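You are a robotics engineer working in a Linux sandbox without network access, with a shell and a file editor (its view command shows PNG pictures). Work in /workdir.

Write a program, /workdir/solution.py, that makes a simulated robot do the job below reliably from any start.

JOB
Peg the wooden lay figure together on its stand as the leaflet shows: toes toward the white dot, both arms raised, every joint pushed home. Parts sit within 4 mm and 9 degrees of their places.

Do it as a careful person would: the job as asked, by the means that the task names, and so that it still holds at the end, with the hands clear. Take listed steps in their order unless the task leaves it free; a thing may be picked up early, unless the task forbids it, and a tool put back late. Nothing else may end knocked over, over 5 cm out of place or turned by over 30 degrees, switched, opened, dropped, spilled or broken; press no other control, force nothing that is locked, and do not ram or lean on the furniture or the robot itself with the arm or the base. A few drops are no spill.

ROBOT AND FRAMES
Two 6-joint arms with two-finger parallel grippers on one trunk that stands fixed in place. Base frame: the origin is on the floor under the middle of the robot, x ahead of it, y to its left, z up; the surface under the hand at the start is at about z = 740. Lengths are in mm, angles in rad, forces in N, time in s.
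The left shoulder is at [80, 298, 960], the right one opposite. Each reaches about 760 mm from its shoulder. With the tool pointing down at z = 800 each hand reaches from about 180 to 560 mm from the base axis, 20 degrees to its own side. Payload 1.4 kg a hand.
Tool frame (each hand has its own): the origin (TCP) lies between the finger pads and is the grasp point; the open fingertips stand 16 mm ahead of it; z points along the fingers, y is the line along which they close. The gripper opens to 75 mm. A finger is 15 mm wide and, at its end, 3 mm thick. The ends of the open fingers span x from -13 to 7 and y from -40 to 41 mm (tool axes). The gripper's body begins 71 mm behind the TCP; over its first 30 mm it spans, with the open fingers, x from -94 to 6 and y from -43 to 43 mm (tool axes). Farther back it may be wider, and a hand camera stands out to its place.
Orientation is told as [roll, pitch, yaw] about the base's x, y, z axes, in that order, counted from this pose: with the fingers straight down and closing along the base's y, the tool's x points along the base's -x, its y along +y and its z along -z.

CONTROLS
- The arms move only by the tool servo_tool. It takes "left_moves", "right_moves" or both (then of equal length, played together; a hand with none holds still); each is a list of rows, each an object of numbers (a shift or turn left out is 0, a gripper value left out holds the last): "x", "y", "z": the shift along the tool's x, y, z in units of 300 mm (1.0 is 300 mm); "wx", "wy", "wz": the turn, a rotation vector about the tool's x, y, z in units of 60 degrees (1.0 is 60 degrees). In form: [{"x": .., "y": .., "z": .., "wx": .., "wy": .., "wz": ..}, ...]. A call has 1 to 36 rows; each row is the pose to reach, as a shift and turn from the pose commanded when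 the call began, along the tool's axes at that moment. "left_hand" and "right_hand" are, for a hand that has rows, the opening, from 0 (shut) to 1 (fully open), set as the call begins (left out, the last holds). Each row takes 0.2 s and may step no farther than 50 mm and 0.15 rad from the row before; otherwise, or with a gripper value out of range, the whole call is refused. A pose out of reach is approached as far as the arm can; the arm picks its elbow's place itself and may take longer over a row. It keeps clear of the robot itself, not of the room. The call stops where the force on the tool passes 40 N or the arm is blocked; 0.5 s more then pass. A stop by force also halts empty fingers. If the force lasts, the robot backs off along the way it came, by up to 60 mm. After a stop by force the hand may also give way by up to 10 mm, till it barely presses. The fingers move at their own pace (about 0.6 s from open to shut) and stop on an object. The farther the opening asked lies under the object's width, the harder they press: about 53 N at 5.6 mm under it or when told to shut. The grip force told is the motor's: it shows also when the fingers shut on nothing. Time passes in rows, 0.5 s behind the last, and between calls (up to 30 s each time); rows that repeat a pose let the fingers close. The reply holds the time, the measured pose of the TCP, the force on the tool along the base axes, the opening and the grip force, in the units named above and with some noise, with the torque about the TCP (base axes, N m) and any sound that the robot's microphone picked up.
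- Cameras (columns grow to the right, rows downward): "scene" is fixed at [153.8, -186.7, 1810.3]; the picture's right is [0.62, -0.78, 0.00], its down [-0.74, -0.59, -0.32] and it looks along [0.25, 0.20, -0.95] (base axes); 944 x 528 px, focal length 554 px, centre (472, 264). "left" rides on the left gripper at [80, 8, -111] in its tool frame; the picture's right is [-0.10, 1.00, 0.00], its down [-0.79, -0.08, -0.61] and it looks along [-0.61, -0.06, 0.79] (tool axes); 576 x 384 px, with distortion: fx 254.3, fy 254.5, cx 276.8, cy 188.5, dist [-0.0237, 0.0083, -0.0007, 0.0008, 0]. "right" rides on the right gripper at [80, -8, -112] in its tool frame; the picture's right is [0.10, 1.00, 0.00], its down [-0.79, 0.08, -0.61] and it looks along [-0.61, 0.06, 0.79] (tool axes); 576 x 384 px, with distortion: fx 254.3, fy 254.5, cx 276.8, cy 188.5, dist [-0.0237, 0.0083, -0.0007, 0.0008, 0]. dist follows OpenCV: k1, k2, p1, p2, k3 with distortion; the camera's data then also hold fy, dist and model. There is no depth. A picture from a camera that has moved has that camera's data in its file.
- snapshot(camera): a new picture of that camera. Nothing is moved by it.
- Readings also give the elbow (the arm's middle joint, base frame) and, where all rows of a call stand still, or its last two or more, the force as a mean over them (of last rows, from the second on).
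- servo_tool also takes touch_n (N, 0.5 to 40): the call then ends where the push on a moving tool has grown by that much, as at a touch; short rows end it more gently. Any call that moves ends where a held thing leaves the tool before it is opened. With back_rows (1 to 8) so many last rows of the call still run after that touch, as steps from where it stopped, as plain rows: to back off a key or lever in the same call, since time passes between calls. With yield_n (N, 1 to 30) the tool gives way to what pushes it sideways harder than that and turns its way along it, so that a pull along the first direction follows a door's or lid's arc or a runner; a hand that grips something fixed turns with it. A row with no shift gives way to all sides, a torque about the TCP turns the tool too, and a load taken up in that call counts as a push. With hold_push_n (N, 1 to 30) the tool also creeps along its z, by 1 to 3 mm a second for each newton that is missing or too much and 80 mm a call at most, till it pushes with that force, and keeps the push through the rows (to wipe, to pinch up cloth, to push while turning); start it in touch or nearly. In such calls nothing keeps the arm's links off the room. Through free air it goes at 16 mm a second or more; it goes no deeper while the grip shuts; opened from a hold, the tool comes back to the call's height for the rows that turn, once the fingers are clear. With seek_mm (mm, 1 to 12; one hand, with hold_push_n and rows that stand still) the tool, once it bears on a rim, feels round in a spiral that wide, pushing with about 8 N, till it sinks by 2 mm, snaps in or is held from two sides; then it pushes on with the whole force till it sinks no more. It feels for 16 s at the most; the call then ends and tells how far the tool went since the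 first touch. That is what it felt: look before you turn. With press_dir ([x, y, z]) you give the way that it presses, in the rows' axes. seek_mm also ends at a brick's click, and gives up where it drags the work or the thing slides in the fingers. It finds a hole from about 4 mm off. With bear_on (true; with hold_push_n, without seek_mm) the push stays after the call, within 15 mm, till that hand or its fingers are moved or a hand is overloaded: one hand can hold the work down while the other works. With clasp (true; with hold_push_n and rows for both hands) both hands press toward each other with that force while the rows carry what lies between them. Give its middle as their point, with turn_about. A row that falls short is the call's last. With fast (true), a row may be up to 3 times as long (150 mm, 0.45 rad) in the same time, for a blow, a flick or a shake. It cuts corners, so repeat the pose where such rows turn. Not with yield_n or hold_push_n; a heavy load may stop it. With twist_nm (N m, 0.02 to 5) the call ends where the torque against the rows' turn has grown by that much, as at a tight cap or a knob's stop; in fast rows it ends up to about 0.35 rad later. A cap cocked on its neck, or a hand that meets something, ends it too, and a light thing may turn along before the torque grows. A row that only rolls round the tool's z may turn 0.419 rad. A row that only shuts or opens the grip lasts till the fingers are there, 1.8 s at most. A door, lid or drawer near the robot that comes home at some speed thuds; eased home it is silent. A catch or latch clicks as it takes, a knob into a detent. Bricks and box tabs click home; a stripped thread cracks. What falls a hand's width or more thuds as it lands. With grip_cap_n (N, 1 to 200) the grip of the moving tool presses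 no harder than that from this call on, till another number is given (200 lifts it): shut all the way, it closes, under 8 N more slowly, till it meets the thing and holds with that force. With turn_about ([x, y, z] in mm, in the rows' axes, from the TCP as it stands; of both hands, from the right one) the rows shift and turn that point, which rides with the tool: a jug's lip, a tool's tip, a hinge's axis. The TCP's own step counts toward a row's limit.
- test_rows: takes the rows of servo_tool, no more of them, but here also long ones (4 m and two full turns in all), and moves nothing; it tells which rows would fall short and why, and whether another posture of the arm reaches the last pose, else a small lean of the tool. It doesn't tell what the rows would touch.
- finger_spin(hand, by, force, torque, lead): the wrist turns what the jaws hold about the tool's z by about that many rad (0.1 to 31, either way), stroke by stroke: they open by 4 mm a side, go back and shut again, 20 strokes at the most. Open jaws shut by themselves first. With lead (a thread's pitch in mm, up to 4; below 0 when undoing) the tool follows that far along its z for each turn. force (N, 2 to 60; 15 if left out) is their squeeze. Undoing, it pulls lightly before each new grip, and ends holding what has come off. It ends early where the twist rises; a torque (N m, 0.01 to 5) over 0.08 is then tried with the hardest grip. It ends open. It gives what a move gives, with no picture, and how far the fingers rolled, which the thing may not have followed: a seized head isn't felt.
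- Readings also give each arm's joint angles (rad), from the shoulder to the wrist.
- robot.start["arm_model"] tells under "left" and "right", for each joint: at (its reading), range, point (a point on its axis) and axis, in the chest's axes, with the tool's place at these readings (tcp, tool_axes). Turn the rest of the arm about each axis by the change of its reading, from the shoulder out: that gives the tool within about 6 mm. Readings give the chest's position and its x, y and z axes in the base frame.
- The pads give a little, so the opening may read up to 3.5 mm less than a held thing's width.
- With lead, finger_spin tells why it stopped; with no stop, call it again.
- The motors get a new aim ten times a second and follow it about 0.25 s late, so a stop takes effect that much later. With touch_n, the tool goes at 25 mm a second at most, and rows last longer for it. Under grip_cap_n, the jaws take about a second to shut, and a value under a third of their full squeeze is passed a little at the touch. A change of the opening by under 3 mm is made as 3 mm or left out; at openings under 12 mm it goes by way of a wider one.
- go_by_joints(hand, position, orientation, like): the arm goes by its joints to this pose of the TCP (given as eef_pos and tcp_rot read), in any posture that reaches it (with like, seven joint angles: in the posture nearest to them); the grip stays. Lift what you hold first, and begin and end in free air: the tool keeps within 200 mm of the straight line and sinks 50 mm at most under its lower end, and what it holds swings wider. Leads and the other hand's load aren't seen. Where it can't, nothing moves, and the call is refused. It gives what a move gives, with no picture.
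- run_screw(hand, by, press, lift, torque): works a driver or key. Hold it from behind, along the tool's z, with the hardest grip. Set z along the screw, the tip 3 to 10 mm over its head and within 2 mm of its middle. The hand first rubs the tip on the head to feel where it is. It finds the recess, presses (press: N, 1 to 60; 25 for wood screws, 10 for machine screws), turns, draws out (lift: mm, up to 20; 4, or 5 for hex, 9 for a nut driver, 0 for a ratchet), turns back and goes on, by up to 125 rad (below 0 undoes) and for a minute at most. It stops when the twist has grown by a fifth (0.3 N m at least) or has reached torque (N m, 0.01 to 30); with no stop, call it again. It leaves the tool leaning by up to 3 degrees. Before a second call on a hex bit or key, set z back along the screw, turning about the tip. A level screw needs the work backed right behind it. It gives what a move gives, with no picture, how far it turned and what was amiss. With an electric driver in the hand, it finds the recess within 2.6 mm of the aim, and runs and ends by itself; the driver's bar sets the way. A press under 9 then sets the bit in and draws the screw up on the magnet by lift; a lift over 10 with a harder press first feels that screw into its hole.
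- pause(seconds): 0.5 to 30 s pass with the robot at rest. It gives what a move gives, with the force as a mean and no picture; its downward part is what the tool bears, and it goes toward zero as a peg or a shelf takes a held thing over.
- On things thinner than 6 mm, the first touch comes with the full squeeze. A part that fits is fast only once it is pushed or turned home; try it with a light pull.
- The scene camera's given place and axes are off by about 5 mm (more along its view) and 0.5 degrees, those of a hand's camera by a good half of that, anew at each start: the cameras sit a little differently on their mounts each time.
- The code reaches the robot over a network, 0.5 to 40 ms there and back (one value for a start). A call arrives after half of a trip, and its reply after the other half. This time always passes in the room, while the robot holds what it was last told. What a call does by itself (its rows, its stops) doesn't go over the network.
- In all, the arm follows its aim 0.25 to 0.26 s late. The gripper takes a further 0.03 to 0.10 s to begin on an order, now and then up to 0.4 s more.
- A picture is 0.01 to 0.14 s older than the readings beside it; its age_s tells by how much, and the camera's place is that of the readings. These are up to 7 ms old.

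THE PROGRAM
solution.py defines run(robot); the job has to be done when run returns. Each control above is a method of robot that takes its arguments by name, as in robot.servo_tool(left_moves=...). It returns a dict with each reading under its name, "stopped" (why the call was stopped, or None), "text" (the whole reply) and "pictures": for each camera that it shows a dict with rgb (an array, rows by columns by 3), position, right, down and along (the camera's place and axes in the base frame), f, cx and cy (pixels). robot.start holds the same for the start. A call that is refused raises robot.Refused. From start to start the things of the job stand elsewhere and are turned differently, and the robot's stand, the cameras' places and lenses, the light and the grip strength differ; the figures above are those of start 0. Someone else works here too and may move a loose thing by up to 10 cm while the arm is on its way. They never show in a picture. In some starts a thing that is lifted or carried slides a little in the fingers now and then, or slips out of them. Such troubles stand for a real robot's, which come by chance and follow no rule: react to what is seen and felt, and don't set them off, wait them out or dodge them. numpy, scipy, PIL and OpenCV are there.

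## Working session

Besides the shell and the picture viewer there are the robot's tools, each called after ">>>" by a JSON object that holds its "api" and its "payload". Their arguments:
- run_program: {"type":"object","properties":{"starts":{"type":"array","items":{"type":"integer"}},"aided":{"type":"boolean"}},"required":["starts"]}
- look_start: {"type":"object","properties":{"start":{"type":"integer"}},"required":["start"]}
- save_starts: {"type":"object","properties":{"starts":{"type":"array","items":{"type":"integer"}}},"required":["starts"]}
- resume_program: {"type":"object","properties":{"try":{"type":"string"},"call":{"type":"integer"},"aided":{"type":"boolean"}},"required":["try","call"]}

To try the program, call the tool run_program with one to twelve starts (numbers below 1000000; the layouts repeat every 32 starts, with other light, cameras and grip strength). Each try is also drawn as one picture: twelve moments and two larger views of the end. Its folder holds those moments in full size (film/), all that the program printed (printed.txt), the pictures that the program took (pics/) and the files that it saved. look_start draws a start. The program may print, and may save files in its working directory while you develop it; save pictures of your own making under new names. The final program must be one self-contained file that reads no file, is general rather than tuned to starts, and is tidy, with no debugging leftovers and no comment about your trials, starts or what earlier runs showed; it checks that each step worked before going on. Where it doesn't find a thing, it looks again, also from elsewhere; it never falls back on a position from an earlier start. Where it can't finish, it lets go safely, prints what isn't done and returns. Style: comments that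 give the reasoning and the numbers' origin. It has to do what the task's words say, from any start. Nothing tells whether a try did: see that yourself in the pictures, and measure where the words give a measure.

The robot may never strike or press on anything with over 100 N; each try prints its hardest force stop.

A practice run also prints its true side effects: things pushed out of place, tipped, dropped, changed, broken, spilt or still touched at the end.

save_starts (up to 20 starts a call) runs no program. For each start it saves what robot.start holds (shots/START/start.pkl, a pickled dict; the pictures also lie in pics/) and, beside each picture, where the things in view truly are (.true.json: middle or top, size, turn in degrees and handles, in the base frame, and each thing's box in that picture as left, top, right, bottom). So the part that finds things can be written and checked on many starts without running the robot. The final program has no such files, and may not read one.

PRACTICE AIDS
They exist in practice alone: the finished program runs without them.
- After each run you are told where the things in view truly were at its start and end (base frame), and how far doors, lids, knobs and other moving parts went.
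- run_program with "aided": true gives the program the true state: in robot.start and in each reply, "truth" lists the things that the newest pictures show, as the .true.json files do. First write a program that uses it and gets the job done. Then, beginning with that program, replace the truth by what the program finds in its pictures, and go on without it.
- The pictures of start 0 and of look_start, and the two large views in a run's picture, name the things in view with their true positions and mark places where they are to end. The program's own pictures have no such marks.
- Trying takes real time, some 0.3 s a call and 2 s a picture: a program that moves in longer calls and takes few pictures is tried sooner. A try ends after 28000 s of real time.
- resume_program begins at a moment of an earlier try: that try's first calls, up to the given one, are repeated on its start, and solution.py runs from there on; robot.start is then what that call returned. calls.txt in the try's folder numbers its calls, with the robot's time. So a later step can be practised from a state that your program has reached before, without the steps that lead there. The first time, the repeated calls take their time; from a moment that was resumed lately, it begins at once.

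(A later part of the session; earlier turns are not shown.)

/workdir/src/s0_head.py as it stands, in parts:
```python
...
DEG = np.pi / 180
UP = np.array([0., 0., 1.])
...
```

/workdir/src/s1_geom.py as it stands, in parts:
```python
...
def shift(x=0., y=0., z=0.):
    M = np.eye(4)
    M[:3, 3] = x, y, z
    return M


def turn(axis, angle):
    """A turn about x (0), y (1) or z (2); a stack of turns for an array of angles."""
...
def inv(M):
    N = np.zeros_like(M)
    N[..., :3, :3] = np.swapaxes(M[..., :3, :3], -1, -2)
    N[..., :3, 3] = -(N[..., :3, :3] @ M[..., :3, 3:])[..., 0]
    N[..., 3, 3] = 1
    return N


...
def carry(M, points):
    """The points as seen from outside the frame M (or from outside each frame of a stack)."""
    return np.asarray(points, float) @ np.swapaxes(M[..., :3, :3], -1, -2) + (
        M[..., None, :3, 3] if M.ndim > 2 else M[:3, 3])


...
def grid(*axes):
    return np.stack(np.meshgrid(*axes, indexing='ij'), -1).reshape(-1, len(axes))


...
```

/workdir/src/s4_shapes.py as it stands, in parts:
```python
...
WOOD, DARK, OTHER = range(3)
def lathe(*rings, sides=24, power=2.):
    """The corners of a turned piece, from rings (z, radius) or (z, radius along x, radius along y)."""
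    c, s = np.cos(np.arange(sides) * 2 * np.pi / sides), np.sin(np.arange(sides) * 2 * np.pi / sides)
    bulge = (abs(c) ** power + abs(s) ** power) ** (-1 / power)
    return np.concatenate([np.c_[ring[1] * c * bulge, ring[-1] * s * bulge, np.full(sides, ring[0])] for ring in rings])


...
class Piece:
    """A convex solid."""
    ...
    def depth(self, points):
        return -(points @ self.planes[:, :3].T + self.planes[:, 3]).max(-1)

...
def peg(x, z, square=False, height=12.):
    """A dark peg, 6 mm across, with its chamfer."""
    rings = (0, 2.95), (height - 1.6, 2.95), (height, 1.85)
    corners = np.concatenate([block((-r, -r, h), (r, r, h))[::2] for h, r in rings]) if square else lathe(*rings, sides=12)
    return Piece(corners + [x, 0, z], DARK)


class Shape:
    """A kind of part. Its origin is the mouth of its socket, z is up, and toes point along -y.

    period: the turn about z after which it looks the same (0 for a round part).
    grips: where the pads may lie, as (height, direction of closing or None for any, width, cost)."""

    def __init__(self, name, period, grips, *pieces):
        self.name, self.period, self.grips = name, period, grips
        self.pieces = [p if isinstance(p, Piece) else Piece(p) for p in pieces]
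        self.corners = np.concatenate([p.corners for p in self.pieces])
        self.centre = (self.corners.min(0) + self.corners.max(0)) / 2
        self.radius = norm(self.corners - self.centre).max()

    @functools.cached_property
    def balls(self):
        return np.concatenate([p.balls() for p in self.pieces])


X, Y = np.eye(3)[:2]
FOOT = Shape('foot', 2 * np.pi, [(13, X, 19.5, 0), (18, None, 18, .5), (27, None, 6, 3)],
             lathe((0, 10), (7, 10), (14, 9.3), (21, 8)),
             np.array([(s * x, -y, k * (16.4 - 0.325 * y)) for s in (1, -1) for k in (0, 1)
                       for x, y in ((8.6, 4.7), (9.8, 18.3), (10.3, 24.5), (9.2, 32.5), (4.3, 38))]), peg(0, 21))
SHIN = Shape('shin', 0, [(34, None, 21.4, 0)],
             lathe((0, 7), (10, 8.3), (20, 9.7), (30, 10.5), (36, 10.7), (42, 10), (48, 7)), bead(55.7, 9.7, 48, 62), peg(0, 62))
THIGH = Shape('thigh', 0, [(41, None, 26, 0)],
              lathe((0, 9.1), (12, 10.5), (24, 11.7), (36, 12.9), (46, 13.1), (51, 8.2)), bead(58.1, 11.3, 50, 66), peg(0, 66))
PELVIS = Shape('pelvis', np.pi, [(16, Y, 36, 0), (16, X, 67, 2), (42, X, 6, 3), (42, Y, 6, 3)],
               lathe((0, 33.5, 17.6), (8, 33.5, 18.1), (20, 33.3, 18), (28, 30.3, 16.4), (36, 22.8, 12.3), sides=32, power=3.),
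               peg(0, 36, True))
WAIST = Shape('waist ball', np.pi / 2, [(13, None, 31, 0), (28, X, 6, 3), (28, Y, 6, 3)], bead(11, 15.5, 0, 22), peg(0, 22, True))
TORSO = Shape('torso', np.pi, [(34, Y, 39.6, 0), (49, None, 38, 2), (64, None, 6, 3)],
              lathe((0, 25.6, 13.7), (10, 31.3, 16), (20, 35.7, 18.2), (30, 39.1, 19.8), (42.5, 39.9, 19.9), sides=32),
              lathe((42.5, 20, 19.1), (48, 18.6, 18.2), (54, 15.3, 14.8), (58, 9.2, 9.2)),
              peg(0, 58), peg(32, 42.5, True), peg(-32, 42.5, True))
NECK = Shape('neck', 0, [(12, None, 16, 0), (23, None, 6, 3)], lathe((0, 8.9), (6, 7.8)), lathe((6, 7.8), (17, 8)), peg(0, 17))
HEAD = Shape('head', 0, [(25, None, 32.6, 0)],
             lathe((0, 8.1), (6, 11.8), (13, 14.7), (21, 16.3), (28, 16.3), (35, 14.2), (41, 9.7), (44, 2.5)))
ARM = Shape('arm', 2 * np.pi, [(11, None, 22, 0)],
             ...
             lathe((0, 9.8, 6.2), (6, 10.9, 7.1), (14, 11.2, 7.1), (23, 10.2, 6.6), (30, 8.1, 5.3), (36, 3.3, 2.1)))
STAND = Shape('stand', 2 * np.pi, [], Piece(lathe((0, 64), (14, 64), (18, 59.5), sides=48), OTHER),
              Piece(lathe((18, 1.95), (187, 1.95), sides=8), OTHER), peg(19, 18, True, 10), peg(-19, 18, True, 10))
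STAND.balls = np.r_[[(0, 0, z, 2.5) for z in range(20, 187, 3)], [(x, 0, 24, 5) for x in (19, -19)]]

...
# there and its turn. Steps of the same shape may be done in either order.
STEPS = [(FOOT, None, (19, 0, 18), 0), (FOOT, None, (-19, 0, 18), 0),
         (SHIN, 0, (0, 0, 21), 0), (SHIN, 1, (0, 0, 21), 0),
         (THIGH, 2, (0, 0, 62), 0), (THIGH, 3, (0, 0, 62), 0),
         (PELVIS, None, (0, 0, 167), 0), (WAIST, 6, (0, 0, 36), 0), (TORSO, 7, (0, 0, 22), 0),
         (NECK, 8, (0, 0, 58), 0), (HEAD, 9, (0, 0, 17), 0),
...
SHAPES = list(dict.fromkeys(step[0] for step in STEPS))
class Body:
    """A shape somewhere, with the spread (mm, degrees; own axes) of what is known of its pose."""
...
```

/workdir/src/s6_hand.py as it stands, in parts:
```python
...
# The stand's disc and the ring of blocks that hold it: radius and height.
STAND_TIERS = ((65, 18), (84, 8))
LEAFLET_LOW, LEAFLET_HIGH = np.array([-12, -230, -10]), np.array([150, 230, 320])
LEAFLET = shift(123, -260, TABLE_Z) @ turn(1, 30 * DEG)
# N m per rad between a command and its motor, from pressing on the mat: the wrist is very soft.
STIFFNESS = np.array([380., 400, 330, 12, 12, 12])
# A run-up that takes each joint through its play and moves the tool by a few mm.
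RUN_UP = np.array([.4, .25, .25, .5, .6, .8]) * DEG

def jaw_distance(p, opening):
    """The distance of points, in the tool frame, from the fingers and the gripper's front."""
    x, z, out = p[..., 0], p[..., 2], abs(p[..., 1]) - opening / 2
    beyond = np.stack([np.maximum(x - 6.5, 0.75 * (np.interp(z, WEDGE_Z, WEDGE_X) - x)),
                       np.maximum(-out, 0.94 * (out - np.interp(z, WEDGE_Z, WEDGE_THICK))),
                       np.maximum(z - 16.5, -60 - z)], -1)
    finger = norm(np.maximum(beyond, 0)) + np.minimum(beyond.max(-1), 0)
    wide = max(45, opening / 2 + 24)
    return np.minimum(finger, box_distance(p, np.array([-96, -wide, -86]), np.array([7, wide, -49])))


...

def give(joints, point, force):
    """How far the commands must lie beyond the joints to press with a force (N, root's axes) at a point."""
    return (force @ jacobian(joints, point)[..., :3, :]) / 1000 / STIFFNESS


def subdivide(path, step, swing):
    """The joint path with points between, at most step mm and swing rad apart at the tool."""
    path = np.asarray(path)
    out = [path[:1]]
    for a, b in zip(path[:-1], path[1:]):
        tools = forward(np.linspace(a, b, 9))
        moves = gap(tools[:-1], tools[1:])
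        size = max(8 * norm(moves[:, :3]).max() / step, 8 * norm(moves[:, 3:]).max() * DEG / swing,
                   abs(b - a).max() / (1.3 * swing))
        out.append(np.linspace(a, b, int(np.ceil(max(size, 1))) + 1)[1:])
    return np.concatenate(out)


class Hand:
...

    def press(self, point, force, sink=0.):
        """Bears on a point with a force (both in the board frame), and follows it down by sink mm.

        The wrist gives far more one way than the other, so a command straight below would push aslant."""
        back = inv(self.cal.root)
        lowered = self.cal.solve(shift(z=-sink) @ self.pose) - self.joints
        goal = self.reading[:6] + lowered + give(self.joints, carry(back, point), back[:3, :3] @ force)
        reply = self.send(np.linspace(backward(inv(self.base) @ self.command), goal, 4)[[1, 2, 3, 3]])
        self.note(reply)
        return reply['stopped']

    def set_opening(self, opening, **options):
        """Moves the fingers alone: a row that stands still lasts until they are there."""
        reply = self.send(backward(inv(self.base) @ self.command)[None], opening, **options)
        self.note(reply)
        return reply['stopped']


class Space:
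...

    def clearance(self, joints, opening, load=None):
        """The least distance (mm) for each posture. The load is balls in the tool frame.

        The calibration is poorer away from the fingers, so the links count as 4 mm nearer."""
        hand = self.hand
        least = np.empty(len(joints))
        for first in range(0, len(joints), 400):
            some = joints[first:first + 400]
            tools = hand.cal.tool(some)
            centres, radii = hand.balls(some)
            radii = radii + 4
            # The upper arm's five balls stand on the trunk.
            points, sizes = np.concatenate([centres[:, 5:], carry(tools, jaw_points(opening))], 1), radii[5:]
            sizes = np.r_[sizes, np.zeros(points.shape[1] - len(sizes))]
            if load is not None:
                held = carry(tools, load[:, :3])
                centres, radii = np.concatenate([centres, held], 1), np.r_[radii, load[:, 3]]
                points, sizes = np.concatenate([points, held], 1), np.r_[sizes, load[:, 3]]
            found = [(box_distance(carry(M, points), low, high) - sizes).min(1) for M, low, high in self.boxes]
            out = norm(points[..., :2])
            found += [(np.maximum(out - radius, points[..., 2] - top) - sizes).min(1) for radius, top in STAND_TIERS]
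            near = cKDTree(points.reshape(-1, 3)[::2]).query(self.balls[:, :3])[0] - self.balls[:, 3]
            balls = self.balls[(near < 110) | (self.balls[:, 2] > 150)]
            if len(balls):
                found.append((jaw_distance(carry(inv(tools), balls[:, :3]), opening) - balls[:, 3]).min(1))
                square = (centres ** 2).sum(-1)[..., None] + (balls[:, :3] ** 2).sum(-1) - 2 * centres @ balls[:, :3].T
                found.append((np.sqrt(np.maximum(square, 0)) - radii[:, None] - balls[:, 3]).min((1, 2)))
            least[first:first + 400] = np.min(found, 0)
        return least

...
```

View /workdir/v/a.png

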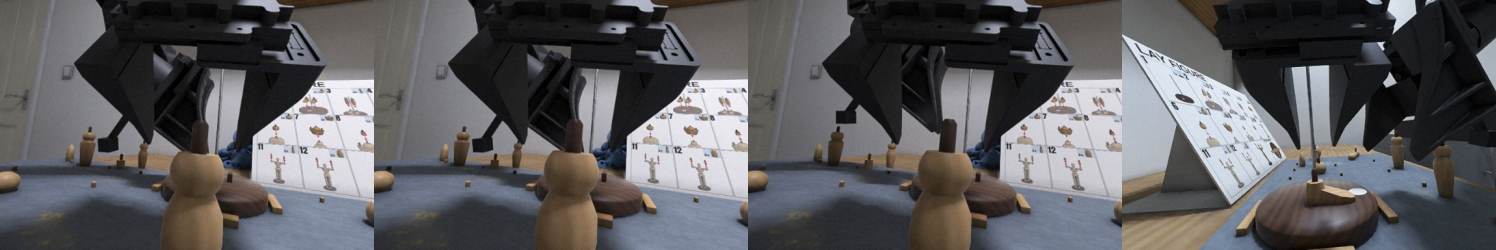

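```bash
cd /workdir; python3 - <<'E'
p='/workdir/src/s4_shapes.py';s=open(p).read()
s=s.replace('''Piece(lathe((0, 64), (14, 64), (18, 59.5), sides=48), OTHER),
              Piece(lathe((18, 1.95), (187, 1.95), sides=8), OTHER), peg(19, 18, True, 10), peg(-19, 18, True, 10))
STAND.balls = np.r_[[(0, 0, z, 2.5) for z in range(20, 187, 3)], [(x, 0, 24, 5) for x in (19, -19)]]''',
'''Piece(lathe((0, 64), (13.5, 64), (18, 59), (20, 52), sides=48), OTHER),
              Piece(lathe((20, 1.95), (187, 1.95), sides=8), OTHER), peg(19, 20, True, 10), peg(-19, 20, True, 10))
STAND.balls = np.r_[[(0, 0, z, 2.5) for z in range(21, 187, 3)], [(x, 0, 26, 5) for x in (19, -19)]]''')
s=s.replace('(FOOT, None, (19, 0, 18), 0), (FOOT, None, (-19, 0, 18), 0)','(FOOT, None, (19, 0, 20), 0), (FOOT, None, (-19, 0, 20), 0)').replace('(0, 0, 167)','(0, 0, 169)')
s=s.replace("[(34, None, 21.4, 0)]","[(34, None, 21.4, 0), (55.7, None, 19.4, 1.5)]").replace("[(41, None, 26, 0)]","[(41, None, 26, 0), (58, None, 22.6, 1.5)]")
s=s.replace('''    @functools.cached_property
    def balls(self):
        return np.concatenate([p.balls() for p in self.pieces])
''','''    @functools.cached_property
    def balls(self):
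        return np.concatenate([p.balls() for p in self.pieces])

    @functools.cached_property
    def rests(self):
        """The poses in which it stays on a level surface at z = 0, the upright one first: there its
        centre of mass lies lower than in any pose nearby."""
        cells = self.centre + grid(*[np.arange(-h, h + 1, 2) for h in np.ptp(self.corners, axis=0) // 2])
        mass = cells[np.max([p.depth(cells) for p in self.pieces], 0) > 0].mean(0)
        planes = ConvexHull(self.corners).equations
        downs, heights = planes[:, :3], -planes @ np.r_[mass, 1]
        keep = [k for k in np.argsort(heights) if heights[k] <= heights[downs @ downs[k] > np.cos(17 * DEG)].min() + 1e-6]
        turns = turn(2, np.arange(0, 6.28, self.period or 0.1))[:, :3, :3]
        found = [(-UP, 0.)]
        for k in keep:
            if max((turns @ downs[k] @ down).max() for down, _ in found) < np.cos(20 * DEG):
                found.append((downs[k], -planes[k, 3]))
        poses = []
        for down, height in found:
            # A round part is turned so that its y lies level, along which the fingers can then close.
            swing = np.arctan2(down[1], down[0]) if self.period and down[2] > -1 else 0
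            poses.append(shift(z=height) @ turn(1, np.arccos(-down[2])) @ turn(2, -swing))
        return poses
''')
open(p,'w').write(s)

p='/workdir/src/s6_hand.py';s=open(p).read()
s=s.replace('STAND_TIERS = ((65, 18), (84, 8))','STAND_TIERS = ((65, 20), (84, 8))')
s=s.replace('''# N m per rad between a command and its motor, from pressing on the mat: the wrist is very soft.
STIFFNESS = np.array([380., 400, 330, 12, 12, 12])
''','')
a=s.index('def give(');b=s.index('def subdivide(');s=s[:a]+s[b:]
a=s.index('    def press(');b=s.index('    def set_opening(');s=s[:a]+s[b:]
s=s.replace('''def jaw_distance(p, opening):
    """The distance of points, in the tool frame, from the fingers and the gripper's front."""''','''def jaw_distance(p, opening, solid=False):
    """The distance of points, in the tool frame, from the fingers and the gripper's front; with
    solid, the room between the fingers counts as theirs."""''')
s=s.replace("np.maximum(-out, 0.94 * (out","np.maximum(-out - 99 * solid, 0.94 * (out")
s=s.replace("def clearance(self, joints, opening, load=None):","def clearance(self, joints, opening, load=None, solid=True):")
s=s.replace("jaw_distance(carry(inv(tools), balls[:, :3]), opening) - balls","jaw_distance(carry(inv(tools), balls[:, :3]), opening, solid) - balls")
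open(p,'w').write(s)
E
cat > /tmp/a.py <<'E'
exec(open('/workdir/dev/lib.py').read())
for sh in SHAPES:
    t=time.time();R=sh.rests;print(sh.name,len(sh.balls),[(round(Body(sh,M).tilt/DEG),np.round(-M[2,:3],2).tolist(),round(carry(M,sh.corners)[:,2].min(),1)) for M in R],round(time.time()-t,2))
E
python3 /tmp/a.py | sed 's/np.float64//g'
```

```text
foot 28 [(0, [-0.0, -0.0, -1.0], (0.0)), (96, [0.99, 0.02, 0.1], (0.0)), (96, [-0.99, 0.02, 0.1], (-0.0)), (136, [-0.5, -0.5, 0.71], (-0.0)), (136, [0.5, -0.5, 0.71], (0.0)), (141, [0.0, -0.63, 0.78], (0.0)), (90, [-0.75, -0.67, -0.0], (-0.0)), (90, [0.75, -0.67, -0.0], (0.0)), (180, [0.0, -0.0, 1.0], (0.0)), (90, [0.0, -1.0, -0.0], (0.0))] 0.02
shin 9 [(0, [-0.0, -0.0, -1.0], (0.0)), (88, [1.0, -0.0, -0.03], (-0.1)), (180, [0.0, -0.0, 1.0], (0.0))] 0.03
thigh 13 [(0, [-0.0, -0.0, -1.0], (0.0)), (84, [1.0, -0.0, -0.1], (-0.1)), (180, [0.0, -0.0, 1.0], (0.0))] 0.04
pelvis 29 [(0, [-0.0, -0.0, -1.0], (0.0)), (90, [0.01, 1.0, 0.01], (0.0)), (107, [-0.6, -0.75, 0.3], (-0.0)), (107, [-0.6, 0.75, 0.3], (0.0)), (180, [-0.0, 0.0, 1.0], (0.0)), (110, [0.83, -0.45, 0.34], (0.0)), (110, [0.83, 0.45, 0.34], (-0.0)), (111, [-0.94, -0.02, 0.35], (-0.0))] 0.15
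waist ball 7 [(0, [-0.0, -0.0, -1.0], (0.0)), (116, [-0.34, 0.83, 0.43], (0.0)), (116, [-0.89, 0.12, 0.43], (0.0)), (116, [0.72, -0.55, 0.43], (0.0)), (180, [-0.0, -0.0, 1.0], (0.0))] 0.02
torso 61 [(0, [-0.0, -0.0, -1.0], (0.0)), (81, [-0.05, -0.99, -0.16], (-0.0)), (107, [-0.05, 0.95, 0.29], (0.0)), (67, [-0.9, 0.17, -0.4], (-0.0)), (67, [-0.9, -0.17, -0.4], (0.0)), (147, [-0.39, 0.39, 0.83], (-0.0)), (147, [0.39, 0.39, 0.83], (-0.0)), (112, [-0.91, 0.18, 0.38], (0.0)), (112, [-0.91, -0.18, 0.38], (0.0)), (180, [-0.0, -0.0, 1.0], (0.0))] 0.17
neck 14 [(0, [-0.0, -0.0, -1.0], (0.0)), (93, [1.0, -0.0, 0.05], (-0.1)), (116, [0.9, -0.0, 0.43], (-0.1)), (180, [0.0, -0.0, 1.0], (0.0))] 0.0
head 2 [(0, [-0.0, -0.0, -1.0], (0.0)), (79, [0.98, -0.0, -0.19], (-0.1)), (127, [0.8, -0.0, 0.6], (-0.1)), (157, [0.39, -0.0, 0.92], (-0.0)), (180, [0.0, -0.0, 1.0], (0.0))] 0.03
arm 8 [(0, [-0.0, -0.0, -1.0], (0.0)), (113, [0.01, 0.92, 0.4], (-0.0)), (113, [0.01, -0.92, 0.4], (-0.0))] 0.02
forearm 6 [(0, [-0.0, -0.0, -1.0], (0.0)), (93, [1.0, -0.0, 0.05], (-0.1)), (180, [0.0, -0.0, 1.0], (0.0))] 0.01
hand 8 [(0, [-0.0, -0.0, -1.0], (0.0)), (93, [-0.08, -1.0, 0.06], (-0.0)), (96, [0.97, 0.2, 0.11], (-0.0)), (96, [-0.97, 0.2, 0.11], (-0.0)), (118, [-0.08, -0.88, 0.47], (0.0)), (180, [0.0, -0.0, 1.0], (0.0))] 0.01
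```

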